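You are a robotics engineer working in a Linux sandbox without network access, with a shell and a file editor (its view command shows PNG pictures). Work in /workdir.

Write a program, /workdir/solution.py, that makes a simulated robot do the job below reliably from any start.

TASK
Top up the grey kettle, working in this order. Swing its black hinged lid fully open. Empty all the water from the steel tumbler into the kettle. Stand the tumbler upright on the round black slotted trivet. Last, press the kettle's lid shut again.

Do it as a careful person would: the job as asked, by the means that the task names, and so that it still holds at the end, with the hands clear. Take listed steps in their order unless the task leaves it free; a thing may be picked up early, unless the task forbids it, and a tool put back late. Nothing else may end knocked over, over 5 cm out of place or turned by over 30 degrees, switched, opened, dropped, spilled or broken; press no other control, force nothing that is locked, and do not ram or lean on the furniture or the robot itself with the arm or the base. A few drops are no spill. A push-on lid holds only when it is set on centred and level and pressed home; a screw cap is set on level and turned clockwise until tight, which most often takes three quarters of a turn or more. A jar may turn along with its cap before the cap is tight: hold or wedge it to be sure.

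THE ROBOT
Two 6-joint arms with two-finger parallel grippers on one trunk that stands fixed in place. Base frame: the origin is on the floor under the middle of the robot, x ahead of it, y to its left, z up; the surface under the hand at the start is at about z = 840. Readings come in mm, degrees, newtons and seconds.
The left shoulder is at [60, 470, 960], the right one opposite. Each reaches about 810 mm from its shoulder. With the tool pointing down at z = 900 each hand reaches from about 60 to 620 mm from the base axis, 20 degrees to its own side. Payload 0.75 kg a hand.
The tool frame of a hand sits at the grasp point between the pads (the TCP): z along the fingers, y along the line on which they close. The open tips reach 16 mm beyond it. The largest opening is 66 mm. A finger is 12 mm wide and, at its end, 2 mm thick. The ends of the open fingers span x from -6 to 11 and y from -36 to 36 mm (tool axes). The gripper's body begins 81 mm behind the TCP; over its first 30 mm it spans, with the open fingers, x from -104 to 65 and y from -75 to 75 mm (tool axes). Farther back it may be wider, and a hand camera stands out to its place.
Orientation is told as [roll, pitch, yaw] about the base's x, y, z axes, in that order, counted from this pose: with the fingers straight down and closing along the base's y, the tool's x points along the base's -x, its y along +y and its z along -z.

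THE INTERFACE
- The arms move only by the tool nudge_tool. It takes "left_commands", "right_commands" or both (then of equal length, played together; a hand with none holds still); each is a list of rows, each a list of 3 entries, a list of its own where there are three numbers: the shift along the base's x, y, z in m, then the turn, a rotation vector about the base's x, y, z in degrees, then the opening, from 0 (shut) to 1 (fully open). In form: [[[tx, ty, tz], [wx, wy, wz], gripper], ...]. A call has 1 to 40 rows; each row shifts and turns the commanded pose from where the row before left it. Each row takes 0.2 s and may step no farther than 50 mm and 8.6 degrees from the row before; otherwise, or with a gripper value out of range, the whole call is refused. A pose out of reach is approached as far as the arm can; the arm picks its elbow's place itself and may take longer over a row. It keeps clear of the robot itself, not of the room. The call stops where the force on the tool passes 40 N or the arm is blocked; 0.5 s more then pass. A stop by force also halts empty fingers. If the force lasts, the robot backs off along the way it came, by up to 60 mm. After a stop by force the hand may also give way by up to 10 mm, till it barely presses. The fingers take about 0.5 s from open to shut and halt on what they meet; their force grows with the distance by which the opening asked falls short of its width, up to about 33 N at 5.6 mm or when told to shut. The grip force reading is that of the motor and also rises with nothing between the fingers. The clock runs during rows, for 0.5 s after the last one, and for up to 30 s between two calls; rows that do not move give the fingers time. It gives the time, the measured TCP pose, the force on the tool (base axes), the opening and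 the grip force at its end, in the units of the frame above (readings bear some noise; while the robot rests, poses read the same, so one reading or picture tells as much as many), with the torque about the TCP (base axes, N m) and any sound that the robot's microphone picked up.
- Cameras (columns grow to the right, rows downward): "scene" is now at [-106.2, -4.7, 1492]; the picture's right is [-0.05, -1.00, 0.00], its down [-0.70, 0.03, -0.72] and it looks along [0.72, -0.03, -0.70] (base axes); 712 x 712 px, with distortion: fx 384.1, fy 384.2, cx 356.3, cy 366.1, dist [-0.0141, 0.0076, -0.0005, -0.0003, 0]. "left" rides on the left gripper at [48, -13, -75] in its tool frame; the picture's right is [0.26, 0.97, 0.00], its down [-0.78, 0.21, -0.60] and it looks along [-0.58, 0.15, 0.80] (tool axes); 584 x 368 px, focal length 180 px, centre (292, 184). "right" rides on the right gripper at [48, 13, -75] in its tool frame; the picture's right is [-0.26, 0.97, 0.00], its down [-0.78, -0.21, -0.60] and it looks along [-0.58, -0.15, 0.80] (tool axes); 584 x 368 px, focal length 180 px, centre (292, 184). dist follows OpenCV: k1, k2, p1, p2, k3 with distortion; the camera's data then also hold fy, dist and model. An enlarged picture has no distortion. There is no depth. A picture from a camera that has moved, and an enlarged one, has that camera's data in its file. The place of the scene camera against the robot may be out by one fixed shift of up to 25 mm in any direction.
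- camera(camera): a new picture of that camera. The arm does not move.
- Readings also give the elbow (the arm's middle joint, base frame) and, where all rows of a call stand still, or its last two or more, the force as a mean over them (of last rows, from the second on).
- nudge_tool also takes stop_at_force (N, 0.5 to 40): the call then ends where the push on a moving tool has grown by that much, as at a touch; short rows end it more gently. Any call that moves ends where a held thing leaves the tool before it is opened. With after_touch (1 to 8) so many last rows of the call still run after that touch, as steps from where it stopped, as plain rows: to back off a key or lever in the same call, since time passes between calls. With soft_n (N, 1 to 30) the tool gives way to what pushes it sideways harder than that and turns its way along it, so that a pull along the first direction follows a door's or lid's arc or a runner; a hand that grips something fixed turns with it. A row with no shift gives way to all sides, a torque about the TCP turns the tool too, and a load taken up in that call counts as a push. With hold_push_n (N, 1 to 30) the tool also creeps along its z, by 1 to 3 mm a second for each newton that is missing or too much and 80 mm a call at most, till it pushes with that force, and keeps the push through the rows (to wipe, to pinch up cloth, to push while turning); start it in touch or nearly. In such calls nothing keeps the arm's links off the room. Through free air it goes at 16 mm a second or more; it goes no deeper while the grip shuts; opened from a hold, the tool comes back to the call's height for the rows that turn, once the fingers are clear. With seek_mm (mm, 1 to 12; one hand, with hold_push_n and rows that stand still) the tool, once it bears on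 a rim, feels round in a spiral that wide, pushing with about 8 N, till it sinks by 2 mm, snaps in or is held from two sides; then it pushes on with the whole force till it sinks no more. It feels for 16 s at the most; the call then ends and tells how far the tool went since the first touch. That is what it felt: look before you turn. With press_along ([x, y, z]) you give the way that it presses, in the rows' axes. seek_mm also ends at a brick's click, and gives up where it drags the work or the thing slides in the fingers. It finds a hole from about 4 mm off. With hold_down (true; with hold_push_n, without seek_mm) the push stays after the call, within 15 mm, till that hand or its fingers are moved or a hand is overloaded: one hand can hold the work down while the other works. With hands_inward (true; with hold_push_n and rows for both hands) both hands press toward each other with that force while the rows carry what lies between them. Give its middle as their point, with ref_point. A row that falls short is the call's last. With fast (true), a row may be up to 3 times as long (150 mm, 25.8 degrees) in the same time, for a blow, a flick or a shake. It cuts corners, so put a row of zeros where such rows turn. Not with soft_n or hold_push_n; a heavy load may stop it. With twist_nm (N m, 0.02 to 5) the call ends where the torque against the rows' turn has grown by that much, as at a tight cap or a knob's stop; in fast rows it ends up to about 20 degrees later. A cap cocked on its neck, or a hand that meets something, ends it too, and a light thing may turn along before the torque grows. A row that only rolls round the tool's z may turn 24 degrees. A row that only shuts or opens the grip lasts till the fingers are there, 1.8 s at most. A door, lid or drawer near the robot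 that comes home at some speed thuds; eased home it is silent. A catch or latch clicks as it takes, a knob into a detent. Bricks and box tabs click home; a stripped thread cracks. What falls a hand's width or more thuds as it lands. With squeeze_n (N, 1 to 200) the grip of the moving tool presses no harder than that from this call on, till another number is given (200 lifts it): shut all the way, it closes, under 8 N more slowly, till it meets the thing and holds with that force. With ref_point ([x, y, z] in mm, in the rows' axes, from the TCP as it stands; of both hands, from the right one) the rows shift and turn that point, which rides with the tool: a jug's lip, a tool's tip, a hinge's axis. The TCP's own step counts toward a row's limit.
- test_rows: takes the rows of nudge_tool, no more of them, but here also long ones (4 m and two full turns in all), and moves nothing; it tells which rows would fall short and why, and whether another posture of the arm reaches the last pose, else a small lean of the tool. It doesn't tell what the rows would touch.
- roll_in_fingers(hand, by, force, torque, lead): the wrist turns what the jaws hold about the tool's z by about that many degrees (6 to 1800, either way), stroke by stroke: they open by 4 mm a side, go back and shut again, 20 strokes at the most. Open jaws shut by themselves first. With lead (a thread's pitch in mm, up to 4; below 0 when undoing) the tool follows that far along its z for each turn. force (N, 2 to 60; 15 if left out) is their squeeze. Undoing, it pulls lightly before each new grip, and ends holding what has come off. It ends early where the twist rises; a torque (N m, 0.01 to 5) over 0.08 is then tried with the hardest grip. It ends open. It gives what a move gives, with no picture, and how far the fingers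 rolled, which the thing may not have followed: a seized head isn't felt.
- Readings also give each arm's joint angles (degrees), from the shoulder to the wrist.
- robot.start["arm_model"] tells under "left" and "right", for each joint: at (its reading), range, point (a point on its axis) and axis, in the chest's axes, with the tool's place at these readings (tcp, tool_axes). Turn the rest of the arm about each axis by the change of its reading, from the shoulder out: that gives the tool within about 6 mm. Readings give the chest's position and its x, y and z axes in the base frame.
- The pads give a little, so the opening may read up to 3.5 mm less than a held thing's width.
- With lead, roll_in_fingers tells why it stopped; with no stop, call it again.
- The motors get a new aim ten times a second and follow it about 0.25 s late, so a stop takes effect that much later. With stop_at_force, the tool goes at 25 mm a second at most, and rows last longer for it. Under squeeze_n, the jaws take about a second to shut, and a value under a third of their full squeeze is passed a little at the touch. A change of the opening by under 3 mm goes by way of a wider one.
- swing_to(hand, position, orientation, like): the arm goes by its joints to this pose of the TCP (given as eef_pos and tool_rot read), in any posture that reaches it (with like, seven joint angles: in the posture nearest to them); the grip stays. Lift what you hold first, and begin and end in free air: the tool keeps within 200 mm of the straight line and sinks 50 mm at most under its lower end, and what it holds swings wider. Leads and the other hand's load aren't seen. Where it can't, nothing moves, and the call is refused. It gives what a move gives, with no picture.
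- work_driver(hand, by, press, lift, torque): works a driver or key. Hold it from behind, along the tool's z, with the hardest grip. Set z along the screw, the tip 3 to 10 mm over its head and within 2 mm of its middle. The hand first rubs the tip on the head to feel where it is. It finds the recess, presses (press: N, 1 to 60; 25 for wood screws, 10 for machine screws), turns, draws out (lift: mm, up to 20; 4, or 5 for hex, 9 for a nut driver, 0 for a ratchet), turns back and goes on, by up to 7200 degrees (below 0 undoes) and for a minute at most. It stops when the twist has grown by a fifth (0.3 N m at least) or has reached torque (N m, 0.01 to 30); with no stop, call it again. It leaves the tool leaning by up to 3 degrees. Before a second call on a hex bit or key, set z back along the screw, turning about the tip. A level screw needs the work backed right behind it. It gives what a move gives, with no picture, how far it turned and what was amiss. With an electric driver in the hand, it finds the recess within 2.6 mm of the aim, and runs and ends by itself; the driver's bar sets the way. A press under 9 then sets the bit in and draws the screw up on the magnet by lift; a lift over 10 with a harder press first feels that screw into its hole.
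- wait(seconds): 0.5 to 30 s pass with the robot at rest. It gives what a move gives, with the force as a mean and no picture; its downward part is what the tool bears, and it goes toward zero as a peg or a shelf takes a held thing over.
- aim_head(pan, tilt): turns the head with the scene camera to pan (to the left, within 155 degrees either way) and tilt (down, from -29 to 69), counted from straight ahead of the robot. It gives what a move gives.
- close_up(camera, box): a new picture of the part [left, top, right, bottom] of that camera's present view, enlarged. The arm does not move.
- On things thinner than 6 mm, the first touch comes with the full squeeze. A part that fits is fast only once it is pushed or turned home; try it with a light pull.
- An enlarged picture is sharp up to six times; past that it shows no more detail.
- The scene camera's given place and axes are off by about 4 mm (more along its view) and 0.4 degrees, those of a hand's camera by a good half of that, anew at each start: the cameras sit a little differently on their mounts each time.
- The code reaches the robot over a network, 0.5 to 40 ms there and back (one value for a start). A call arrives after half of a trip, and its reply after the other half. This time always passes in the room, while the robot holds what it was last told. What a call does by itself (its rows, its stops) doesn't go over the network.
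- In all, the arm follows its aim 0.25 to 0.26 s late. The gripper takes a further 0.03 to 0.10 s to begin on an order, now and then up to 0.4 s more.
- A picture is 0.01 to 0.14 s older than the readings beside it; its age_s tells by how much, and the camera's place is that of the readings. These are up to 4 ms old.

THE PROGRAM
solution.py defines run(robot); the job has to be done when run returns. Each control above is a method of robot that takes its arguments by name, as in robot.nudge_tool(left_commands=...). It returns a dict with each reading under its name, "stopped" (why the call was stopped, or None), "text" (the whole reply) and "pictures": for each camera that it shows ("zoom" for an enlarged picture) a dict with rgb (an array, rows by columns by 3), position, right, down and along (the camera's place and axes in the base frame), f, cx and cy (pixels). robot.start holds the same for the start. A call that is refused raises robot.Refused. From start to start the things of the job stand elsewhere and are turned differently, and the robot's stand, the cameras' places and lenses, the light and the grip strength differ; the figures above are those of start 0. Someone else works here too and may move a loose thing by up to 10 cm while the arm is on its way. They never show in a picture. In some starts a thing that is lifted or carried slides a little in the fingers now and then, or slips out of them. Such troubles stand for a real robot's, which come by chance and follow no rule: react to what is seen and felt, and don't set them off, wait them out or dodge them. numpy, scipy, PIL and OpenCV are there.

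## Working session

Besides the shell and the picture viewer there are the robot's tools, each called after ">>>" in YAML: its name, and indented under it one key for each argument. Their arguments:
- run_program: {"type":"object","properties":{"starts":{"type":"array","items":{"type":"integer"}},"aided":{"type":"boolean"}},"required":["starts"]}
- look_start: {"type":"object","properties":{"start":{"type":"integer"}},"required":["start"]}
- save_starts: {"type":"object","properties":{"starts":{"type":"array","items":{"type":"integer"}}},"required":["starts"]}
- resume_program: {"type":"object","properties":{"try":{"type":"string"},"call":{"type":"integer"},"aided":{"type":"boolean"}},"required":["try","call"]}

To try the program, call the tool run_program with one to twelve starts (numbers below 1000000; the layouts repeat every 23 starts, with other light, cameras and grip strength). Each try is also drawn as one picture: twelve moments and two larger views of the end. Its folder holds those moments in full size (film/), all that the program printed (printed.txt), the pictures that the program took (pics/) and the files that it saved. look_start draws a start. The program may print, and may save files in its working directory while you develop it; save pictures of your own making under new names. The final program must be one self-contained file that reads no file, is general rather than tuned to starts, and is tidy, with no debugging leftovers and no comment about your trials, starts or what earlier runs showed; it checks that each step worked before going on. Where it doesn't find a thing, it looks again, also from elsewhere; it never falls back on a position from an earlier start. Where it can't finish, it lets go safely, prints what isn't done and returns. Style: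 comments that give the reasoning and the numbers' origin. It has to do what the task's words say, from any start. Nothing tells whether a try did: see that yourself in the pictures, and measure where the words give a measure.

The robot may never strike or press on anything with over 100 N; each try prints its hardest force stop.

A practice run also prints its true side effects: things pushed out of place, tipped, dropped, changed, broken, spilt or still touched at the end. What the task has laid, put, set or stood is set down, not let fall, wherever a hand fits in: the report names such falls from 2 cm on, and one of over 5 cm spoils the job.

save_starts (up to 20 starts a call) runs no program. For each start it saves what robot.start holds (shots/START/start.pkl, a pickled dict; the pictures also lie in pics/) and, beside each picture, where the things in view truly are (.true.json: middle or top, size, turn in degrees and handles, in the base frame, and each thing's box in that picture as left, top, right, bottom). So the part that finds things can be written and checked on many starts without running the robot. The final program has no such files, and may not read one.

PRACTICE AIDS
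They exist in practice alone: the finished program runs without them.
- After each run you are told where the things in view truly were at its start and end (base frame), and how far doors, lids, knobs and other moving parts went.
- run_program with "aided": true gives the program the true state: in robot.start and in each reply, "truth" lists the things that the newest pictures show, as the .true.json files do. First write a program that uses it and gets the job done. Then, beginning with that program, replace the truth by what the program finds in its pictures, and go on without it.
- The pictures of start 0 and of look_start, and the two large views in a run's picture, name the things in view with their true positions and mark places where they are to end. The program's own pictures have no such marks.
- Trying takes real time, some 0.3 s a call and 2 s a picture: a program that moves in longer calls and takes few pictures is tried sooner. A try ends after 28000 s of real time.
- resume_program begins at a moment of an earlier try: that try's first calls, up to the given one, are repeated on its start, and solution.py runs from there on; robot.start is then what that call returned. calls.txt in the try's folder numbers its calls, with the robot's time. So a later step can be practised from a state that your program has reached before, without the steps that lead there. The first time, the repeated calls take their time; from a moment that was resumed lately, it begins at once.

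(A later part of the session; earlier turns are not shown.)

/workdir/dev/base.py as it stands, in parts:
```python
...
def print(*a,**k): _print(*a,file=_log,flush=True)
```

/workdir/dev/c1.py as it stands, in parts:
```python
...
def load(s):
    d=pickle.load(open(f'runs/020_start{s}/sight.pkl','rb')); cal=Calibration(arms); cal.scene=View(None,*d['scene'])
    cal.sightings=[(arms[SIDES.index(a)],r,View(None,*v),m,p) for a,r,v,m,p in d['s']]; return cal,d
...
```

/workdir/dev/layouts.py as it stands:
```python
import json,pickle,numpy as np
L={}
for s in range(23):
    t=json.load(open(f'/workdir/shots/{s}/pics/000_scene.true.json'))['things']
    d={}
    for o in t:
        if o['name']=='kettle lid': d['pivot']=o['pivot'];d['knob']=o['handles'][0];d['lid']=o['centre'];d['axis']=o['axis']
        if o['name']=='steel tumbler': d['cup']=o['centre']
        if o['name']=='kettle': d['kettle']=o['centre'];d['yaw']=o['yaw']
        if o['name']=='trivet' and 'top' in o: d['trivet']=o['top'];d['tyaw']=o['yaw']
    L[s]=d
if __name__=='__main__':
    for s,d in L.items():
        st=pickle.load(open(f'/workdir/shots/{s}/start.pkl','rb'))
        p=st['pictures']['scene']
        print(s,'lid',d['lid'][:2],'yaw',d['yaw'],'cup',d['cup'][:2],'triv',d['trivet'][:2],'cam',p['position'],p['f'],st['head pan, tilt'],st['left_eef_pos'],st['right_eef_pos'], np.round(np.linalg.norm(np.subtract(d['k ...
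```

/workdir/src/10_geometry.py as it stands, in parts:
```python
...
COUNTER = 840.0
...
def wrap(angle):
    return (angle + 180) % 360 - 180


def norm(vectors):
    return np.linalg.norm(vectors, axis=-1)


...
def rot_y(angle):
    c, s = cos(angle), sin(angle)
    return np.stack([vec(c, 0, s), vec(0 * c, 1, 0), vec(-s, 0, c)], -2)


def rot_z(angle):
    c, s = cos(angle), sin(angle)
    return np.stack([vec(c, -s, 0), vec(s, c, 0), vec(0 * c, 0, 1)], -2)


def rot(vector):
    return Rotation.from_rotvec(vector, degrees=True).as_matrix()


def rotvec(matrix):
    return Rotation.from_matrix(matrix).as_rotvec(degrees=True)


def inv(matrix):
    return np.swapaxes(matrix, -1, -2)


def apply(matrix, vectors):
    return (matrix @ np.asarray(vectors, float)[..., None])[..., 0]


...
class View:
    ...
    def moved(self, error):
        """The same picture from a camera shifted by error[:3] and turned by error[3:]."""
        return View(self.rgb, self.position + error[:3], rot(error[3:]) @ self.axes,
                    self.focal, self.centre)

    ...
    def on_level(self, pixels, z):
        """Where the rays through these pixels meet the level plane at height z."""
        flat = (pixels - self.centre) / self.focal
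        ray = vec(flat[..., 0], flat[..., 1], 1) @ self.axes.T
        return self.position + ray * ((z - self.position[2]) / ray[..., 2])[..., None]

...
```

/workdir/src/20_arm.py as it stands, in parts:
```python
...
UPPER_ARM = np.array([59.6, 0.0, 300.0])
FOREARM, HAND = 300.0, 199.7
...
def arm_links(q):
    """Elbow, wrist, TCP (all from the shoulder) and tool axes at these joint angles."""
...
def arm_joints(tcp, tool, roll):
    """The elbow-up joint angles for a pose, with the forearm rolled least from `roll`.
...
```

```bash
cd /workdir; cat dev/c1.py; echo ------; cat dev/c3.py; echo -----; cat dev/c4.py; echo ----; cat dev/e10.py; cat dev/off.py; python3 -c "
import pickle
s=pickle.load(open('shots/0/start.pkl','rb'))
import pprint
pprint.pprint(s['arm_model']['left'])
print(s.keys())
"
```

```text
exec(open('/workdir/dev/off.py').read())
def load(s):
    d=pickle.load(open(f'runs/020_start{s}/sight.pkl','rb')); cal=Calibration(arms); cal.scene=View(None,*d['scene'])
    cal.sightings=[(arms[SIDES.index(a)],r,View(None,*v),m,p) for a,r,v,m,p in d['s']]; return cal,d
def residual(cal,sg,scene_err):
    arm,rd,told,m,px=sg; v=arm.true_view(told,rd); X=cal.scene.moved(scene_err).on_level(m,COUNTER)
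    e=least_squares(lambda e:(v.moved(e).pixel(X)-px).ravel(),np.zeros(6),loss='soft_l1',f_scale=.3).x
    tcp=arm.pose(rd)[0]; return e[:3]+np.cross(np.radians(e[3:]),tcp-v.position),e[3:]
if __name__=='__main__':
  for s in (9,6,11,2):
    cal,d=load(s); every=cal.sightings; print('start',s,len(every))
    m=cal.solve(); full=cal.errors.copy(); print(' all  ',round(m,2),np.round(full,2).tolist())
    R=[residual(cal,g,full[:6]) for g in every]; print('   rms tcp',np.sqrt(np.mean([r[0]**2 for r in R],0)),'max',max(norm(r[0]) for r in R).round(1),'rot',np.sqrt(np.mean([r[1]**2 for r in R],0)).round(2).tolist())
    if s==9:
        for g,r,i in zip(every,R,d['info']): print('     ',g[0].side,i[0],g[1][0],r[0],r[1].round(2).tolist())
    cal.sightings=[g for g,i in zip(every,d['info']) if i[0]<6]; cal.errors=0*full; m=cal.solve(); print(' six  ',round(m,2),np.round(cal.errors,2).tolist())
    R=[residual(cal,g,full[:6]) for g in every]; print('   rms tcp',np.sqrt(np.mean([r[0]**2 for r in R],0)),'max',max(norm(r[0]) for r in R).round(1),'rot',np.sqrt(np.mean([r[1]**2 for r in R],0)).round(2).tolist())
------
exec(open('/workdir/dev/c1.py').read().split("if __name__")[0])
for s in (9,11):
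    cal,d=load(s); G=[g for g in cal.sightings]
    def solve(extra):
        n=dict(none=0,lens=4,links=4,twist=10)[extra]
        def misfit(x):
            cal.use(x[:40]); sc=cal.scene.moved(x[:6]); out=[]
            for arm,rd,told,m,px in G:
                e=x[40:]*(arm.side=='left'); v=arm.true_view(told,rd)
                X=sc.on_level(m,COUNTER)
                if extra=='links':
                    el,w,t,R=arm.links(rd[0]); v.position=v.position+e[0]*(el-arm.base)/300+e[1]*(w-el)/300+e[2]*np.cross(rot_z(rd[0][0])[:,0],UP)+e[3]*rot_z(rd[0][0])[:,0]
                if extra=='twist':
                    q=rd[0]; el,w,t,R=arm.links(q); F1=rot_z(q[0]); F2=F1@rot_y(q[1]); F3=F2@rot_y(q[2]); F4=F3@rot_z(q[3]); F5=F4@rot_y(q[4])
                    for k,(F,ax,o) in enumerate([(F1,0,arm.base),(F2,0,el),(F2,2,el),(F3,0,el),(F4,0,w),(F5,0,w),(F3,0,w),(F3,1,w),(F2,0,arm.base),(F2,2,arm.base)]):
                        T=rot(F[:,ax]*e[k]); v.position=o+T@(v.position-o); v.axes=T@v.axes
                p=v.pixel(X)
                if extra=='lens':
                    u=(p-v.centre)/180; p=v.centre+e[1:3]+180*u*(1+e[0]/100+e[3]/100*(u**2).sum(1)[:,None])
                out.append((p-px).ravel()/.5)
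            r=np.concatenate(out); r=np.sign(r)*np.sqrt(8*(np.sqrt(1+r*r/4)-1))
            return np.r_[r,x/np.r_[cal.SPREAD,np.full(n,2.)]]
        f=least_squares(misfit,np.zeros(40+n),x_scale=np.r_[cal.SPREAD,np.full(n,2.)],ftol=1e-5)
        k=sum(len(g[4])*2 for g in G if g[0].side=='left'); print(s,extra,'left rms',(.5*np.sqrt(np.mean(f.fun[:k]**2))).round(3),np.round(f.x[6:23],2).tolist(),np.round(f.x[40:],2).tolist())
    for e in ('none','lens','links','twist'): solve(e)
-----
exec(open('/workdir/dev/c1.py').read().split("if __name__")[0])
for s,scene,seat in ((9,[-4.58,-3.12,-17.96,0.12,-0.31,0.58],[0.2,-2.9,-0.7,-.13,-.08,0]),(6,[8.71,-3.94,-7.36,-0.09,-0.2,0.05],[1.28,.43,.66,-.06,-.17,0])):
    cal,d=load(s); sc=cal.scene.moved(np.array(scene)); cal.use(np.zeros(40)); seat=np.array(seat)
    for (arm,rd,told,m,px),i in zip(cal.sightings,d['info']):
        if arm.side!='left': continue
        X=sc.on_level(m,COUNTER); f=least_squares(lambda e:(told.moved(e).pixel(X)-px).ravel(),np.zeros(6)); v=told.moved(f.x)
        sd=np.sqrt(np.diag(np.linalg.inv(f.jac.T@f.jac)))[:3].max()*.3
        q,t,R=rd; Rt=v.axes@told.axes.T@R@rot(seat[3:]).T; tt=v.position-Rt@(R.T@(told.position-t)+seat[:3])
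        qt=arm_joints(tt-arm.shoulder,Rt,q[3]); q0=arm_joints(t-arm.shoulder,R,q[3]); W=rot_z(q[0])
        print(s,i[0],q,'tcp',W.T@(tt-t),'wrist',W.T@(tt-t-HAND*(Rt-R)[:,2]),'rot',W.T@rotvec(Rt@R.T),'dq',wrap(qt-q0),'sd %.1f'%sd)
----
Q=[[-11, 6, 59, -139, -90, -34], [-26, -36, 124, -137, -48, -115], [-69, -5, 105, -89, -62, -137], [-74, 25, 59, -106, -70, -131], [-36, 10, 89, -136, 35, -57], [7, -6, 106, -97, 66, -104], [-39, 28, 50, -68, 67, -145], [-7, -12, 67, -9, 114, -97], [-54, 3, 74, 16, 66, -64], [0, -37, 104, 5, 62, -133], [-48, -32, 116, 31, 55, -139], [-62, 6, 85, 128, -38, -145], [-14, -10, 108, 108, -76, -131], [-41, 22, 52, 126, -86, -128], [-26, 3, 86, 131, -7, 26], [-26, -38, 127, 131, -15, 28], [-62, 12, 59, 138, -58, 86], [2, -5, 100, 105, -83, 128], [4, -44, 137, 93, -76, 139], [-55, -25, 116, 56, -7, 135], [-63, 5, 82, 35, 11, 137], [8, 9, 76, 7, 55, 148], [9, -29, 82, -9, 110, 120], [-34, -12, 95, 43, 109, 91], [-44, 18, 51, 72, 103, 140], [-3, -38, 128, -76, 85, 31], [-51, -14, 117, -106, 47, 53], [7, 29, 52, -70, 113, -12], [8, 23, 54, 122, -79, 84], [-68, -7, 93, -139, -86, 115]]
def run(robot):
    robot=Spy(robot)
    arms=[Arm(robot,s) for s in SIDES]; cal=Calibration(arms); wide=View.of(robot.start['pictures']['scene']); T=robot.T
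    things=[true_kettle(T),Tumbler(*T['steel tumbler']['centre'][:2]),Trivet(*T['trivet']['top'][:2])]
    cal.make_map([zoom(robot,wide,[450,y,840],330) for y in (250,-250)],[t.hull() for t in things]); info=[]
    for arm in arms:
        goals=[]
        for x,y,z,pitch,slant,roll in [(330,330,1150,90,0,0),(320,200,1170,70,25,-40),(300,100,1180,55,0,60),(300,100,1180,55,0,-60),(310,200,1170,60,-30,0),(260,330,1020,55,0,0)]:
            p=np.array([x,-arm.sign*y,z],float); goals.append(arm.joints(p,arm.axes(p,pitch,-arm.sign*slant,-arm.sign*roll)))
        goals+=[np.array(q)*-arm.mirror*[1,-1,-1,1,-1,1] for q in Q]
        for i,g in enumerate(goals+[arm.home]):
            path=free_path(arm,g,hand_points(66),things)
            if path is None: log('no path',i); continue
            t=arm.reply['time']
            try: arm.swing(path)
            except (Setback,robot.Refused) as e: log(i,e); continue
            q0=arm.q; arm.take(robot.wait(seconds=1)); log("    crept",arm.q-q0); ok=cal.sight(arm); log(arm.side,i,arm.q,arm.q-g,arm.pose()[0]-arm.links(g)[2],ok,round(arm.reply['time']-t,1))
            if ok: info.append((i,arm.way.copy(),arm.force))
    sc=cal.scene
    pickle.dump(dict(T=T,scene=(sc.position,sc.axes,sc.focal,sc.centre),info=info,s=[(a.side,r,(v.position,v.axes,v.focal,v.centre),m,p) for a,r,v,m,p in cal.sightings]),open('sight.pkl','wb'))
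import sys,glob,pickle,time
sys.path.insert(0,'/workdir/dev')
from layouts import L
exec(''.join(open(f).read() for f in sorted(glob.glob('/workdir/src/[1-8]*.py'))))
np.set_printoptions(precision=1,suppress=True,linewidth=200)
class Fake:
    start=pickle.load(open('/workdir/shots/0/start.pkl','rb'))
arms=[Arm(Fake,s) for s in SIDES]
def lay(s):
    d=L[s]; y=d['yaw']; o=np.array(d['pivot'])-61.5*vec(cos(y),sin(y),0)
    return Kettle(o[0],o[1],y+180),Tumbler(*d['cup'][:2]),Trivet(*d['trivet'][:2])
import json
def loadview(f,err=np.zeros(6)):
    p=json.load(open(f.replace('.png','.json'))); p['rgb']=cv2.imread(f)[...,::-1].copy(); return View.of(p).moved(np.array(err,float))
def chart(v,O,ex,ey,xr,yr,s=4,step=10,gain=1.5):
    xs=np.arange(xr[0],xr[1],1/s)+.5/s; ys=np.arange(yr[1],yr[0],-1/s)-.5/s
    X=np.array(O)+xs[None,:,None]*np.array(ex)+ys[:,None,None]*np.array(ey)
    im=v.sample(cv2.convertScaleAbs(v.rgb[...,::-1],alpha=gain),X)
    for x in range(-400,400,step):
        for y in range(-400,400,step):
            u,w=int((x-xr[0])*s),int((yr[1]-y)*s); big=x%50==0 and y%50==0
            cv2.circle(im,(u,w),2 if big else 1,(0,0,255) if big else (0,255,0),-1)
            if big: cv2.putText(im,f'{x},{y}',(u+3,w-3),0,.4,(0,255,255),1)
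    return im
{'at': [0.14, -19.32, 0.0, 90.79, -0.08, 108.88, 0.15],
 'axis': [[0.0, 0.0, -1.0],
          [0.0024, 1.0, 0.0],
          [0.0, 0.0, 0.0],
          [0.0024, 1.0, 0.0],
          [-0.9482, 0.0023, -0.3177],
          [0.002, 1.0, 0.0014],
          [0.0062, -0.0014, 1.0]],
 'point': [[60.0, 470.0, -48.1],
           [60.0, 470.0, 0.0],
           [60.0, 470.0, 0.0],
           [17.0, 470.1, 302.8],
           [206.6, 469.6, 366.4],
           [301.4, 469.4, 398.1],
           [300.8, 469.6, 293.4]],
 'range': [[-175.0, 175.0],
           [-104.0, 70.0],
           [0.0, 0.0],
           [2.0, 178.0],
           [-175.0, 175.0],
           [-105.0, 126.0],
           [-175.0, 175.0]],
 'slides': [False, False, False, False, False, False, False],
 'tcp': [300.2, 469.7, 198.4],
 'tool_axes': [[-1.0, -0.0014, 0.0054],
               [-0.0014, 1.0, 0.0014],
               [-0.0054, 0.0014, -1.0]]}
dict_keys(['stopped', 'text', 'time', 'left_eef_pos', 'left_tool_rot', 'left_force', 'left_moment', 'left_opening', 'left_grasp_force', 'left_joint angles', 'left_elbow', 'right_eef_pos', 'right_tool_rot', 'right_force', 'right_moment', 'right_opening', 'right_grasp_force', 'right_joint angles', 'right_elbow', 'chest position', 'chest axes', 'head pan, tilt', 'pictures', 'arm_model'])
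```

```bash
cd /workdir; cat > dev/c5.py <<'EOF'
exec(open('/workdir/dev/c1.py').read().split("if __name__")[0])
np.set_printoptions(precision=2)
# general chain: after each joint a small turn (3) and shift (3) in that link's frame
def chain(q,e):
    # e: (7,6) base, after waist, after shoulder, after elbow, after roll, after pitch, after hand roll
    R=np.broadcast_to(np.eye(3),q.shape[:-1]+(3,3)); p=np.zeros(q.shape[:-1]+(3,))
    def err(i):
        nonlocal R,p
        p=p+apply(R,e[i,3:]); R=R@rot(e[i,:3])
    err(0); R=R@rot_z(q[...,0]); err(1); R=R@rot_y(q[...,1]); err(2); p=p+apply(R,UPPER_ARM)
    R=R@rot_y(q[...,2]); err(3); p=p+R[...,2]*300; R=R@rot_z(q[...,3]); err(4); R=R@rot_y(q[...,4]); err(5); R=R@rot_z(q[...,5]); p=p+R[...,2]*HAND; err(6)
    return p,R
def prep(cal):
    out=[]
    for a in arms:
        G=[g for g in cal.sightings if g[0] is a]
        q=np.array([arm_joints(g[1][1]-a.shoulder,g[1][2],g[1][0][3]) for g in G]); q0=np.array([g[1][0] for g in G]); q=np.where(abs(q0[:,4:5])<12,q0,q0+wrap(q-q0))
        t=np.array([g[1][1] for g in G]); R=np.array([g[1][2] for g in G])
        cp=apply(inv(R),np.array([g[2].position for g in G])-t); cR=inv(R)@np.array([g[2].axes for g in G])
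        idx=np.concatenate([np.full(len(g[4][::3]),i) for i,g in enumerate(G)])
        out.append(dict(a=a,q=q,t=t,R=R,cp=cp,cR=cR,idx=idx,m=np.vstack([g[3][::3] for g in G]),px=np.vstack([g[4][::3] for g in G]),f=G[0][2].focal,c=G[0][2].centre))
    return out
def resid(P,scene,e,extra=None):
    p0,R0=chain(P['q'],np.zeros((7,6))); q=P['q'] if extra is None else P['q']+extra(P)
    p,R=chain(q,e); T=R@inv(R0); t=P['a'].shoulder+p+apply(T,P['t']-P['a'].shoulder-p0); R=T@P['R']
    c=t+apply(R,P['cp']); A=R@P['cR']; X=scene.on_level(P['m'],COUNTER); i=P['idx']
    l=apply(inv(A[i]),X-c[i]); return P['c']+P['f']*l[:,:2]/l[:,2:]-P['px']
if __name__=='__main__':
  for s in (9,6,11,2):
    cal,d=load(s); PP=prep(cal)
    S=np.r_[[10]*3,[.5]*3,np.tile(np.r_[[2.]*3,[3.]*3],14)]
    def misfit(x):
        sc=cal.scene.moved(x[:6]); r=np.concatenate([resid(P,sc,e.reshape(7,6)).ravel() for P,e in zip(PP,np.split(x[6:],2))])/.3
        return np.r_[np.sign(r)*np.sqrt(4*np.log1p(r*r/4)),x/S]
    f=least_squares(misfit,np.zeros(len(S)),x_scale=S,ftol=1e-6)
    print(s,'median',np.median(abs(f.fun[:-len(S)]))*.3,'scene',f.x[:6])
    E=f.x[6:].reshape(2,7,6)
    for i in range(7): print('  ',i,E[0,i],'   ',E[1,i])
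EOF
time python3 dev/c5.py
```

```text
9 median 0.11556090756874626 scene [ -5.22  -1.65 -15.72   0.1   -0.35   0.48]
   0 [ 0.86  0.1  -0.76  1.26  0.21  1.11]     [-0.03 -0.17  0.33 -0.8  -0.06  0.58]
   1 [-0.49 -0.24 -0.76 -0.13 -1.91  1.11]     [-0.02  0.02  0.33 -0.93  0.01  0.59]
   2 [-0.08 -0.24 -0.07 -0.12 -1.92  0.16]     [-0.01  0.02  0.01  0.22  0.02  1.58]
   3 [ 0.06  0.11  3.62  2.41 -1.92  0.76]     [-0.02  0.24 -0.38  0.2   0.01  1.01]
   4 [-0.02  1.89  3.62  0.65  0.07  0.78]     [-0.    0.08 -0.38 -0.03 -0.    1.02]
   5 [-0.09  1.89 -2.53 -0.27  0.02 -0.44]     [-0.    0.08 -0.14  0.13 -0.   -0.46]
   6 [-0.14 -0.02 -2.53 -0.06 -2.9  -0.45]     [ 0.1   0.04 -0.14  2.3  -0.89 -0.46]
6 median 0.1005519204674988 scene [ 8.82 -3.09 -9.9  -0.13 -0.24  0.07]
   0 [-0.25  0.1   0.97 -0.12  2.62  1.09]     [ 0.28 -0.29 -0.5  -0.68 -2.34  0.71]
   1 [ 0.08 -0.01  0.97 -0.48  0.06  1.1 ]     [ 0.09  0.08 -0.5   1.28  0.41  0.73]
   2 [-0.11 -0.01  0.02 -0.38  0.07 -2.16]     [ 0.03  0.09 -0.02 -0.22  0.42 -0.89]
   3 [-0.   -0.13 -2.81  0.86  0.07  0.13]     [ 0.07  0.17  1.83  0.61  0.42 -0.55]
   4 [-0.    0.11 -2.82 -0.03 -0.05  0.13]     [ 0.   -0.71  1.83 -0.06 -0.07 -0.55]
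   5 [-0.    0.11 -0.77 -0.32 -0.06  0.07]     [ 0.   -0.7  -1.32 -0.   -0.06  0.61]
   6 [-0.05 -0.16 -0.77  0.7   0.76  0.07]     [ 0.02 -0.12 -1.32 -3.07 -0.33  0.61]
11 median 0.11653380252415138 scene [-0.54 -0.09 -9.15  0.03 -0.17  0.83]
   0 [-0.1   0.27  0.59  2.02  0.78  0.26]     [-0.16 -0.07  0.63 -1.97 -0.78  0.68]
   1 [-0.03 -0.15  0.59  0.13  0.22  0.27]     [-0.1   0.21  0.63 -0.86 -0.24  0.68]
   2 [-0.03 -0.15  0.01 -0.09  0.22  0.43]     [-0.03  0.2   0.08  0.15 -0.23 -0.91]
   3 [-0.01  0.26 -0.87 -0.33  0.22  0.36]     [-0.05 -0.57 -1.16  0.5  -0.23  0.7 ]
   4 [ 0.    0.28 -0.87 -0.03  0.03  0.36]     [-0.01 -0.93 -1.16 -0.12  0.08  0.69]
   5 [ 0.    0.28 -0.35 -0.16  0.03  2.04]     [-0.01 -0.93  0.53  0.04  0.08 -0.6 ]
   6 [ 0.21  0.09 -0.35 -0.36 -0.29  2.03]     [ 0.2  -0.02  0.53 -1.13  2.05 -0.59]
2 median 0.07618106757222488 scene [  0.46  -3.41 -13.26   0.02   0.52   0.51]
   0 [-0.35  0.37  0.56  1.25  1.24  0.02]     [-0.12 -0.11  0.21 -1.29 -0.94  0.62]
   1 [-0.   -0.1   0.56 -1.45  0.29  0.04]     [0.01 0.09 0.21 0.11 0.16 0.62]
   2 [-0.04 -0.09  0.02 -0.06  0.3  -1.08]     [-0.01  0.09  0.05  0.05  0.16  0.09]
   3 [-0.01 -0.46 -1.74  0.39  0.3   0.32]     [ 0.02  0.02 -0.56 -0.1   0.16  0.21]
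   4 [ 0.02  0.76 -1.74 -0.03 -0.07  0.32]     [-0.    0.04 -0.56  0.04 -0.05  0.21]
   5 [ 0.02  0.76  0.64 -0.28 -0.08  0.18]     [-0.    0.04  0.47  0.02 -0.05  0.76]
   6 [0.06 0.   0.65 1.8  0.05 0.18]     [-0.01 -0.17  0.47 -2.48 -3.39  0.77]
real	0m8.718s
user	0m15.168s
sys	0m0.036s
```

```bash
cd /workdir; cat > dev/c6.py <<'EOF'
exec(open('/workdir/dev/c5.py').read().split("if __name__=='__main__':\n  for s in (9,6,11,2):\n    cal,d=load(s); PP")[0])
def spread(kind):
    S=np.full((7,6),1e-6)
    S[0]=[.4,.4,1.5,1.5,1.5,1.5]; S[1,1]=.6; S[2,1]=1e-6; S[3,1]=.6; S[3,2]=4; S[4,1]=2; S[5,2]=3; S[6]=[.25,.25,.25,2,2,2]
    S[2,1]=0; 
    if 'lat' in kind: S[1,4]=3
    if 'twist' in kind: S[1,0]=.3
    if 'len' in kind: S[2,5]=1.5; S[3,3]=1.5; S[1,3]=1
    return S
def fit(cal,PP,S,keep=None):
    free=S>1e-5; sp=np.r_[[10]*3,[.5]*3,S[free],S[free]]
    def unpack(x):
        E=np.zeros((2,7,6)); E[:,free]=x[6:].reshape(2,-1); return E
    def misfit(x):
        sc=cal.scene.moved(x[:6]); r=np.concatenate([resid(P,sc,e)[slice(None) if keep is None else k[P['idx']]].ravel() for P,e,k in zip(PP,unpack(x),keep or [0,0])])/.3
        return np.r_[np.sign(r)*np.sqrt(4*np.log1p(r*r/4)),x/sp]
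    f=least_squares(misfit,np.zeros(len(sp)),x_scale=sp,ftol=1e-5); return f.x[:6],unpack(f.x),f.cost
if __name__=='__main__':
  for s in (9,6,11,2):
    cal,d=load(s); PP=prep(cal)
    for kind in ('','lat','twist','lat twist','lat twist len'):
        sc,E,c=fit(cal,PP,spread(kind)); print(s,kind.ljust(14),round(c),[np.median(abs(resid(P,cal.scene.moved(sc),e))).round(3) for P,e in zip(PP,E)],sc,E[0][spread(kind)>1e-5])
EOF
time python3 dev/c6.py
```

```text
9                1802 [np.float64(0.337), np.float64(0.079)] [ -4.24  -1.58 -18.78   0.1   -0.35   0.55] [ 0.98 -0.23 -1.52  0.31 -2.6  -2.69 -0.5   0.23  6.45  3.73 -5.12 -0.23 -0.1  -0.04 -0.41 -3.07 -0.3 ]
9 lat            1487 [np.float64(0.278), np.float64(0.081)] [ -5.06  -3.44 -18.76   0.15  -0.38   0.61] [ 0.57 -0.02 -1.52  0.36 -1.48 -0.85 -0.01 -4.6  -0.01  6.93  3.75 -5.09 -0.14 -0.13 -0.04  0.27 -2.84 -0.52]
9 twist          1799 [np.float64(0.335), np.float64(0.078)] [ -4.29  -1.55 -18.8    0.1   -0.35   0.55] [ 0.97 -0.23 -1.52  0.31 -2.52 -2.65  0.03 -0.48  0.23  6.43  3.73 -5.13 -0.23 -0.1  -0.04 -0.39 -3.07 -0.27]
9 lat twist      1317 [np.float64(0.258), np.float64(0.078)] [ -4.71  -2.52 -18.9    0.12  -0.37   0.58] [ 0.85 -0.02 -1.61  0.33 -1.89 -1.98 -0.82 -0.33 -6.36  0.02  7.47  3.75 -5.02 -0.1  -0.09 -0.03  0.2  -2.62 -1.08]
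9 lat twist len  1256 [np.float64(0.26), np.float64(0.078)] [ -4.51  -2.15 -18.95   0.1   -0.36   0.56] [ 0.82 -0.   -1.6   0.32 -1.96  0.82 -0.75 -0.41 -0.34 -6.37 -0.9   0.08  7.42  2.48  3.77 -4.99 -0.11 -0.06 -0.03 -0.05 -2.54 -0.99]
6                966 [np.float64(0.129), np.float64(0.127)] [ 8.52 -4.2  -7.92 -0.08 -0.23  0.1 ] [-0.19  0.21  1.97  0.03  3.59  1.88  0.11 -0.27 -5.62  0.19 -1.54 -0.06 -0.17 -0.01  1.11  0.68  0.46]
6 lat            919 [np.float64(0.127), np.float64(0.122)] [ 8.32 -3.82 -8.11 -0.09 -0.25  0.09] [-0.18  0.18  1.95  0.03  3.73  1.72  0.1   0.24 -0.26 -5.64  0.19 -1.54 -0.06 -0.17 -0.01  1.09  0.68  0.43]
6 twist          949 [np.float64(0.131), np.float64(0.129)] [ 8.6  -4.16 -7.92 -0.08 -0.23  0.09] [-0.18  0.17  1.95  0.03  3.44  1.67 -0.1   0.11 -0.27 -5.56  0.19 -1.53 -0.06 -0.16 -0.01  1.03  0.71  0.39]
6 lat twist      895 [np.float64(0.13), np.float64(0.122)] [ 8.38 -3.86 -8.12 -0.09 -0.25  0.08] [-0.17  0.15  1.94  0.02  3.56  1.56 -0.09  0.1   0.15 -0.27 -5.58  0.19 -1.54 -0.06 -0.16 -0.01  1.02  0.7   0.38]
6 lat twist len  822 [np.float64(0.116), np.float64(0.112)] [ 9.08 -3.03 -9.47 -0.13 -0.24  0.09] [-0.24  0.14  1.99  0.02  2.53  2.02 -0.06 -0.04 -0.38  0.02 -1.82 -0.12 -5.58  0.63  0.19 -1.52 -0.04 -0.14 -0.01  0.75  0.9  -0.1 ]
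11                975 [np.float64(0.111), np.float64(0.17)] [-0.83  0.05 -9.52 -0.01 -0.17  0.98] [-0.2   0.3   1.37  0.72  0.59  0.79 -0.23  0.22 -1.71  0.56 -0.68  0.21  0.1  -0.   -0.44 -0.28  3.83]
11 lat            933 [np.float64(0.103), np.float64(0.162)] [-0.57 -0.05 -9.52 -0.   -0.16  0.98] [-0.14  0.29  1.37  0.72  0.29  0.67 -0.28  0.69  0.24 -1.77  0.56 -0.68  0.22  0.1  -0.   -0.46 -0.27  3.86]
11 twist          943 [np.float64(0.11), np.float64(0.163)] [-0.87  0.3  -9.57 -0.01 -0.17  0.97] [-0.14  0.28  1.36  0.72  0.61  0.63 -0.11 -0.29  0.24 -1.66  0.56 -0.67  0.21  0.11 -0.   -0.45 -0.24  3.8 ]
11 lat twist      901 [np.float64(0.102), np.float64(0.153)] [-0.61  0.14 -9.56 -0.   -0.16  0.98] [-0.11  0.28  1.36  0.72  0.37  0.58 -0.08 -0.31  0.58  0.24 -1.72  0.56 -0.68  0.22  0.1  -0.   -0.46 -0.24  3.83]
11 lat twist len  819 [np.float64(0.101), np.float64(0.141)] [ -0.03  -0.7  -10.73   0.04  -0.16   1.  ] [-0.09  0.28  1.36  0.73 -0.46  0.15 -0.09 -0.33 -0.05  0.55 -0.32  0.28 -1.72 -0.41  0.55 -0.68  0.22  0.09 -0.   -0.48 -0.22  3.67]
2                617 [np.float64(0.129), np.float64(0.084)] [  0.42  -5.18 -13.36   0.08   0.5    0.6 ] [-0.35  0.4   1.21  0.45  1.23  0.42 -0.06 -0.49 -3.43  1.48  1.29  0.09 -0.02  0.01  2.13  0.13  0.41]
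2 lat            578 [np.float64(0.116), np.float64(0.083)] [  0.43  -4.79 -13.34   0.07   0.5    0.58] [-0.32  0.37  1.2   0.44  1.15  0.13 -0.11  0.96 -0.47 -3.51  1.48  1.28  0.07 -0.01  0.01  2.02  0.05  0.39]
2 twist          616 [np.float64(0.129), np.float64(0.084)] [  0.42  -5.15 -13.36   0.08   0.5    0.59] [-0.34  0.39  1.21  0.45  1.21  0.38 -0.03 -0.07 -0.49 -3.42  1.48  1.3   0.09 -0.02  0.01  2.12  0.14  0.4 ]
2 lat twist      577 [np.float64(0.115), np.float64(0.083)] [  0.43  -4.8  -13.34   0.07   0.5    0.58] [-0.32  0.37  1.2   0.44  1.16  0.14  0.02 -0.1   1.   -0.47 -3.52  1.48  1.28  0.07 -0.02  0.01  2.02  0.05  0.41]
2 lat twist len  520 [np.float64(0.114), np.float64(0.077)] [  0.74  -3.61 -14.15   0.01   0.51   0.6 ] [-0.38  0.36  1.24  0.44  0.55  0.03  0.05 -0.18 -1.03  0.97 -1.39 -0.43 -3.53  0.4   1.49  1.29  0.07 -0.    0.01  1.8   0.12  0.09]
real	0m16.602s
user	0m31.907s
sys	0m0.044s
```

```bash
cd /workdir; sed -i 's/^for s,scene,seat in .*/for s,scene,seat in ((9,[-5.22,-1.65,-15.72,0.1,-0.35,0.48],[0,-2.9,-0.5,-.14,-.02,0]),):/' dev/c4.py; python3 dev/c4.py | cut -c1-220
```

```text
9 0 [-27.2  -7.7  82.   -0.2 106.5   0.1] tcp [-9.7  9.3  2.6] wrist [  3.9 -15.6   0.4] rot [7.4 3.6 5.6] dq [-2.9  0.8 -1.   7.4  4.3 -6.2] sd 0.6
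9 1 [-51.4  -5.3  77.8   9.7  90.8 -68.4] tcp [-8.7 10.2  1.1] wrist [  5.8 -12.4  -0.6] rot [5.3 3.  6.1] dq [-2.2  1.1 -1.2  7.2  4.5 -5.4] sd 0.6
9 2 [-57.1  -3.8  78.9  -0.1  70.8  60.1] tcp [-7.1  7.7 -8.4] wrist [  5.5 -13.4  -1.7] rot [4.2 4.  4.7] dq [-2.3  1.  -0.8  7.5  4.2 -5.8] sd 0.8
9 3 [-57.1  -4.   79.   -0.4  70.6 -59.6] tcp [-6.2  8.1 -7.7] wrist [  6.5 -12.4  -0.8] rot [4.1 4.1 4.6] dq [-2.1  1.3 -1.3  7.2  4.5 -5.5] sd 0.6
9 5 [-35.1 -44.  140.6   0.1  49.4  -0.1] tcp [-8.9  8.8 -6.8] wrist [ 2.7 -8.1 -0.4] rot [4.5 3.8 1.9] dq [-3.4  0.7 -0.2  8.2  3.9 -7.1] sd 0.3
9 7 [ -26.   -35.2  124.  -137.2  -48.2 -115. ] tcp [14.4 -9.2 18.3] wrist [  2.4 -10.8  -0.9] rot [ 3.7 -5.1 -1.9] dq [-3.5  0.5 -0.2  8.5  2.6 -6.7] sd 0.4
9 10 [ -36.    10.2   89.1 -135.9   35.   -56.8] tcp [ -6.6 -36.9  -6.4] wrist [  4.1 -14.6  -2.5] rot [ 2.3  0.1 -6.8] dq [-2.   0.9 -0.8  7.   3.2 -4.9] sd 1.3
9 11 [   7.    -5.5  106.1  -96.9   66.1 -103.5] tcp [-19.2 -23.2 -22.4] wrist [  2.2 -15.2  -1.4] rot [ 4.7  4.6 -6.5] dq [-2.7  0.5 -0.3  7.1  2.7 -5. ] sd 1.5
9 13 [ -6.8 -11.4  67.   -9.3 114.1 -97. ] tcp [-10.2   8.7  -2.2] wrist [  1.1 -15.    1.6] rot [5.9 3.9 7. ] dq [-3.5  0.5 -0.9  7.9  4.  -6.4] sd 1.9
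9 14 [-54.    3.5  74.2  15.8  66.1 -64.1] tcp [-6.9  6.5 -1.3] wrist [  4.9 -13.4  -0.6] rot [3.8 2.5 5. ] dq [-2.   1.  -1.2  7.1  4.5 -5.2] sd 0.5
9 15 [   0.1  -36.4  104.1    4.8   62.2 -132.7] tcp [-7.2  7.6 -2.6] wrist [  0.3 -12.6   2.2] rot [3.3 2.4 4.8] dq [-4.9  0.3 -0.6 10.2  4.1 -7.9] sd 1.0
9 16 [ -48.   -31.8  116.3   30.6   54.8 -138.9] tcp [-5.6  9.3  3.1] wrist [ 3.8 -8.3 -0.5] rot [3.8 1.2 4.2] dq [-2.4  0.8 -0.4  7.4  4.3 -5.5] sd 0.7
9 17 [ -62.1    6.6   85.2  128.5  -37.9 -145.3] tcp [10.2  0.4 -7.6] wrist [  5.8 -12.9  -1.7] rot [3.1 0.4 3.2] dq [-1.8  1.2 -1.2  8.1  3.4 -6.4] sd 0.9
9 20 [-25.8   3.3  86.2 129.5  -7.3  27.8] tcp [  3.2 -10.    4.6] wrist [  2.4 -14.8  -3. ] rot [ 2.1 -2.4  1.3] dq [-2.2  0.5 -0.1  4.8  4.5 -2.7] sd 1.2
9 21 [-25.7 -37.2 127.1 130.4 -15.4  28.8] tcp [ 4.4 -1.7  2.1] wrist [ 2.3 -9.4 -1.4] rot [ 2.3 -1.5  1.9] dq [ -3.2   0.5  -0.   12.4   4.9 -10.4] sd 1.0
9 22 [-61.9  12.5  59.5 137.9 -57.8  86.2] tcp [15.7  3.4 -5.9] wrist [  6.9 -12.9  -0.9] rot [2.2 0.4 5.1] dq [-1.8  1.7 -2.2  7.7  2.8 -6.3] sd 0.9
9 23 [  1.9  -4.7 100.1 105.2 -83.3 128.2] tcp [  5.6  -5.7 -23. ] wrist [ -0.4 -14.9   1.1] rot [7.  3.1 2.9] dq [-2.6 -0.  -0.2  7.3  4.7 -5.4] sd 5.0
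9 24 [  4.1 -43.7 137.   93.7 -75.8 138.7] tcp [  4.7  -4.8 -24.3] wrist [-0.6 -9.9  0.8] rot [6.5 3.7 2.1] dq [-4.2 -0.1 -0.1  7.6  6.1 -5.2] sd 0.7
9 25 [-55.1 -24.7 116.5  54.5  -6.8 136.5] tcp [  5.2  -4.3 -12. ] wrist [ 4.7 -8.4 -1.4] rot [2.1 2.9 1.2] dq [-2.1  1.  -0.5  3.6  4.1 -1.7] sd 1.1
9 26 [-63.1   5.6  82.4  37.9  10.7 133.9] tcp [  3.6  -7.7 -10.7] wrist [  5.7 -13.7  -1.5] rot [2.  2.9 1.5] dq [-2.   1.2 -1.2  4.8  4.5 -2.7] sd 1.1
9 27 [  8.    9.2  75.7   7.   55.  148. ] tcp [-9.3  2.  -1.2] wrist [ -0.9 -17.9   1.8] rot [4.3 2.4 3.8] dq [-2.5 -0.1 -0.3  8.3  3.9 -6.3] sd 0.6
9 28 [  9.2 -28.6  82.2  -8.9 109.7 120. ] tcp [-12.   10.9  -2.2] wrist [ -3.1 -13.7   2.4] rot [5.4 3.3 7.1] dq [-5.3 -0.1 -0.5  8.9  3.6 -7.7] sd 1.0
9 29 [-34.  -11.5  95.1  42.8 109.   91. ] tcp [-7.6  1.2 19. ] wrist [  3.2 -13.8  -0.5] rot [ 8.5 -0.7  5.3] dq [-2.6  0.7 -0.6  7.3  4.6 -5.6] sd 1.2
9 30 [-44.   18.1  50.8  71.7 103.  140.1] tcp [-11.7 -12.9  16.7] wrist [  3.8 -16.7  -1.2] rot [ 6.1 -3.7  6. ] dq [-2.2  1.  -1.3  7.5  4.5 -4.7] sd 2.3
9 31 [ -3.1 -37.4 128.  -75.4  85.1  31. ] tcp [-18.6  -1.8 -24.3] wrist [ 0.6 -8.9 -0.5] rot [ 7.   5.6 -4. ] dq [-3.1  0.2 -0.   7.2  2.5 -5.1] sd 1.4
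9 33 [  7.   29.2  51.8 -69.6 113.2 -12.1] tcp [-11.8  -3.5 -19.6] wrist [  0.6 -20.4   1.9] rot [ 9.9  5.4 -1.5] dq [-2.4  0.4 -1.   7.4  3.2 -5.9] sd 0.5
9 34 [  8.   23.4  53.9 122.1 -79.2  83.8] tcp [ 13.1  -4.4 -13.2] wrist [  0.3 -18.9   1.2] rot [4.6 1.5 5.6] dq [-2.3  0.3 -0.7  7.5  4.2 -5.7] sd 1.0
9 36 [ -0.2 -18.4  91.   -0.  109.   -0. ] tcp [-11.1   9.5   4. ] wrist [  1.1 -16.3   1.7] rot [7.7 3.1 5.7] dq [-3.7  0.4 -0.7  7.7  4.1 -6.9] sd 0.6
```

```bash
cd /workdir; cat > dev/c7.py <<'EOF'
exec(open('/workdir/dev/c6.py').read().split("if __name__=='__main__':\n  for s in (9,6,11,2):\n    cal,d=load(s); PP=prep(cal)\n    for kind")[0])
def tcp_res(P,scene,e):
    out=[]
    for i in range(len(P['q'])):
        k=P['idx']==i
        def r(x):
            ee=e.copy(); ee[6,3:]+=x[:3]; ee[6,:3]+=x[3:]; return resid(P,scene,ee)[k].ravel()
        f=least_squares(r,np.zeros(6),loss='soft_l1',f_scale=.3); out.append(f.x)
    return np.array(out)
sets=dict(six=[0,1,2,3,4,5],ten=[0,2,3,5,7,11,17,23,27,33],twelve=[0,2,5,7,10,11,17,22,24,27,30,33],all=list(range(37)))
for s in (9,6,11,2):
    cal,d=load(s); PP=prep(cal); ids=[np.array([i[0] for g,i in zip(cal.sightings,d['info']) if g[0] is a]) for a in arms]
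    ref,_,_=fit(cal,PP,spread('lat twist len'))
    print(s,[sorted(set(range(37))-set(i)) for i in ids])
    for name,S in sets.items():
      for kind in ('','lat'):
        sc,E,c=fit(cal,PP,spread(kind),[np.isin(i,S) for i in ids])
        R=[tcp_res(P,cal.scene.moved(sc),e) for P,e in zip(PP,E)]
        print('  ',name.ljust(7),kind.ljust(4),'scene',(sc-ref),[f'n {np.isin(i,S).sum()} med {np.median(norm(r[:,:3])):.1f} 90% {np.percentile(norm(r[:,:3]),90):.1f} max {norm(r[:,:3]).max():.1f}' for r,i in zip(R,ids)])
EOF
time python3 dev/c7.py
```

```text
9 [[4, 6, 8, 9, 12, 18, 19, 32, 35], []]
   six          scene [-0.27  1.43  1.82  0.06  0.06  0.06] ['n 5 med 2.8 90% 6.0 max 7.6', 'n 6 med 1.5 90% 2.5 max 5.9']
   six     lat  scene [-0.05  0.12  0.23 -0.06  0.08  0.13] ['n 5 med 4.3 90% 8.7 max 9.5', 'n 6 med 1.3 90% 2.7 max 5.9']
   ten          scene [0.69 1.46 0.67 0.   0.07 0.03] ['n 10 med 2.5 90% 3.4 max 5.3', 'n 10 med 1.1 90% 2.7 max 5.8']
   ten     lat  scene [0.58 0.43 0.76 0.01 0.06 0.02] ['n 10 med 2.7 90% 5.2 max 5.9', 'n 10 med 1.0 90% 2.7 max 5.8']
   twelve       scene [0.69 0.83 1.54 0.02 0.08 0.03] ['n 12 med 2.9 90% 3.6 max 5.0', 'n 12 med 1.4 90% 2.8 max 5.6']
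   twelve  lat  scene [ 0.5  -0.59  0.96  0.04  0.06  0.06] ['n 12 med 2.3 90% 5.0 max 5.2', 'n 12 med 1.1 90% 2.5 max 5.5']
   all          scene [ 0.27  0.57  0.17  0.    0.02 -0.01] ['n 28 med 2.4 90% 3.9 max 6.1', 'n 37 med 0.8 90% 2.3 max 5.9']
   all     lat  scene [-0.55 -1.3   0.18  0.05 -0.02  0.05] ['n 28 med 2.4 90% 3.9 max 4.2', 'n 37 med 0.8 90% 1.9 max 5.8']
6 [[10, 11, 18, 20, 31], [19, 31, 33]]
   six          scene [-1.98 -2.47  2.3   0.1  -0.02  0.03] ['n 6 med 1.8 90% 4.4 max 41.9', 'n 6 med 1.8 90% 4.4 max 156.6']
   six     lat  scene [-2.02 -2.61  2.11  0.09 -0.02  0.04] ['n 6 med 1.9 90% 4.1 max 41.7', 'n 6 med 1.8 90% 4.2 max 156.6']
   ten          scene [-0.52 -0.35  2.25  0.02  0.04 -0.05] ['n 9 med 1.6 90% 4.7 max 41.7', 'n 9 med 0.8 90% 3.3 max 155.6']
   ten     lat  scene [-0.54  0.03  2.11  0.01  0.04 -0.05] ['n 9 med 1.6 90% 4.7 max 41.7', 'n 9 med 0.9 90% 3.5 max 155.5']
   twelve       scene [-0.59 -0.81  2.24  0.03  0.02 -0.  ] ['n 10 med 1.7 90% 4.2 max 41.7', 'n 11 med 1.2 90% 3.0 max 155.6']
   twelve  lat  scene [-0.8  -0.26  2.01  0.02  0.01 -0.02] ['n 10 med 1.7 90% 4.2 max 41.7', 'n 11 med 1.2 90% 2.9 max 155.5']
   all          scene [-0.56 -1.17  1.54  0.05  0.    0.01] ['n 32 med 1.3 90% 4.6 max 42.0', 'n 34 med 1.0 90% 3.4 max 155.4']
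   all     lat  scene [-0.76 -0.79  1.36  0.04 -0.01 -0.01] ['n 32 med 1.3 90% 4.5 max 42.1', 'n 34 med 1.1 90% 3.3 max 155.3']
11 [[], []]
   six          scene [-1.7   0.4   1.27 -0.03 -0.03  0.01] ['n 6 med 1.3 90% 2.7 max 5.3', 'n 6 med 1.2 90% 3.3 max 9.0']
   six     lat  scene [-1.73  0.72  1.48  0.01 -0.03 -0.01] ['n 6 med 1.0 90% 2.2 max 4.8', 'n 6 med 1.5 90% 3.5 max 8.8']
   ten          scene [-0.64  0.78  2.28 -0.06  0.02 -0.01] ['n 10 med 1.0 90% 2.6 max 3.9', 'n 10 med 1.2 90% 3.0 max 10.8']
   ten     lat  scene [-0.11  0.27  2.21 -0.05  0.05 -0.01] ['n 10 med 0.9 90% 2.4 max 4.2', 'n 10 med 1.3 90% 3.3 max 11.2']
   twelve       scene [-0.68  0.92  2.19 -0.06  0.03 -0.03] ['n 12 med 1.0 90% 2.6 max 3.9', 'n 12 med 1.0 90% 3.0 max 11.0']
   twelve  lat  scene [-0.41  0.98  2.29 -0.06  0.04 -0.03] ['n 12 med 0.9 90% 2.4 max 4.1', 'n 12 med 1.2 90% 3.2 max 11.1']
   all          scene [-0.8   0.75  1.22 -0.05 -0.01 -0.02] ['n 37 med 0.9 90% 2.5 max 3.8', 'n 37 med 1.0 90% 3.4 max 10.7']
   all     lat  scene [-0.54  0.65  1.21 -0.04 -0.   -0.02] ['n 37 med 0.7 90% 2.2 max 4.0', 'n 37 med 1.0 90% 3.4 max 10.8']
2 [[10, 12, 17, 18, 19, 31, 32], []]
   six          scene [-1.01 -2.    1.44  0.08  0.01  0.02] ['n 6 med 1.4 90% 3.5 max 32.1', 'n 6 med 1.6 90% 3.6 max 6.6']
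   six     lat  scene [-0.94 -1.8   1.64  0.09  0.01  0.01] ['n 6 med 1.1 90% 3.3 max 31.5', 'n 6 med 1.6 90% 3.7 max 6.6']
   ten          scene [-0.21 -0.84  0.76  0.04 -0.02 -0.07] ['n 9 med 1.5 90% 3.6 max 30.4', 'n 10 med 0.9 90% 3.1 max 7.7']
   ten     lat  scene [-0.11 -0.47  0.86  0.04 -0.   -0.07] ['n 9 med 1.4 90% 3.2 max 30.4', 'n 10 med 0.9 90% 3.1 max 7.5']
   twelve       scene [-0.27 -1.07  1.1   0.04 -0.01 -0.04] ['n 10 med 1.4 90% 3.5 max 30.5', 'n 12 med 0.9 90% 3.1 max 7.7']
   twelve  lat  scene [-0.27 -0.78  1.15  0.04 -0.   -0.04] ['n 10 med 1.4 90% 3.4 max 30.5', 'n 12 med 0.9 90% 3.0 max 7.7']
   all          scene [-0.33 -1.56  0.79  0.07 -0.01 -0.01] ['n 30 med 1.2 90% 3.1 max 30.7', 'n 37 med 0.6 90% 3.1 max 7.5']
   all     lat  scene [-0.31 -1.18  0.8   0.06 -0.01 -0.02] ['n 30 med 1.1 90% 2.9 max 30.8', 'n 37 med 0.6 90% 2.9 max 7.5']
real	1m51.233s
user	2m15.047s
sys	0m0.061s
```

```bash
cd /workdir; cat > dev/c8.py <<'EOF'
exec(open('/workdir/dev/c6.py').read().split("if __name__=='__main__':\n  for s in (9,6,11,2):\n    cal,d=load(s); PP=prep(cal)\n    for kind")[0])
cal,d=load(9); PP=prep(cal)
G=[g for g in cal.sightings if g[0].side=='left']
D=np.array([np.r_[g[1][1]-g[0].shoulder-arm_links(g[1][0])[2],rotvec(g[1][2]@arm_links(g[1][0])[3].T)] for g in G]); print(abs(D).max(0))
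print(PP[0]['cp'].std(0),PP[0]['cp'].mean(0))
# alternative forms of the error
old=chain
def lin(q,e):
    p0,R0=old(q,0*e); dp=0*p0; dw=0*p0
    for i,j in zip(*np.nonzero(e[:6])):
        u=0*e; u[i,j]=1e-3; p,R=old(q,u); dp+=(p-p0)*e[i,j]/1e-3; dw+=rotvec(R@inv(R0))*e[i,j]/1e-3
    R=rot(dw)@R0; p=p0+dp
    return p+apply(R,e[6,3:]),R@rot(e[6,:3])
for name,f in (('exact',old),('linear',lin)):
    chain=f
    sc,E,c=fit(cal,PP,spread('')); print(name,round(c),[np.median(abs(resid(P,cal.scene.moved(sc),e))).round(3) for P,e in zip(PP,E)],sc,E[0][spread('')>1e-5])
EOF
time python3 dev/c8.py
```

```text
[0.67 0.53 0.78 0.13 0.12 0.16]
[0.45 0.42 0.26] [ 47.64 -12.7  -74.85]
exact 1802 [np.float64(0.337), np.float64(0.079)] [ -4.24  -1.58 -18.78   0.1   -0.35   0.55] [ 0.98 -0.23 -1.52  0.31 -2.6  -2.69 -0.5   0.23  6.45  3.73 -5.12 -0.23 -0.1  -0.04 -0.41 -3.07 -0.3 ]
linear 2323 [np.float64(0.408), np.float64(0.082)] [ -4.68  -4.96 -18.16   0.11  -0.31   1.79] [ 0.9   0.13 -0.35 -8.99 -2.67 -1.26 -0.68  0.2   6.62  3.81 -0.99 -0.31 -0.02 -4.33 -0.57 -4.32 -2.32]
real	0m7.634s
user	0m10.453s
sys	0m0.052s
```

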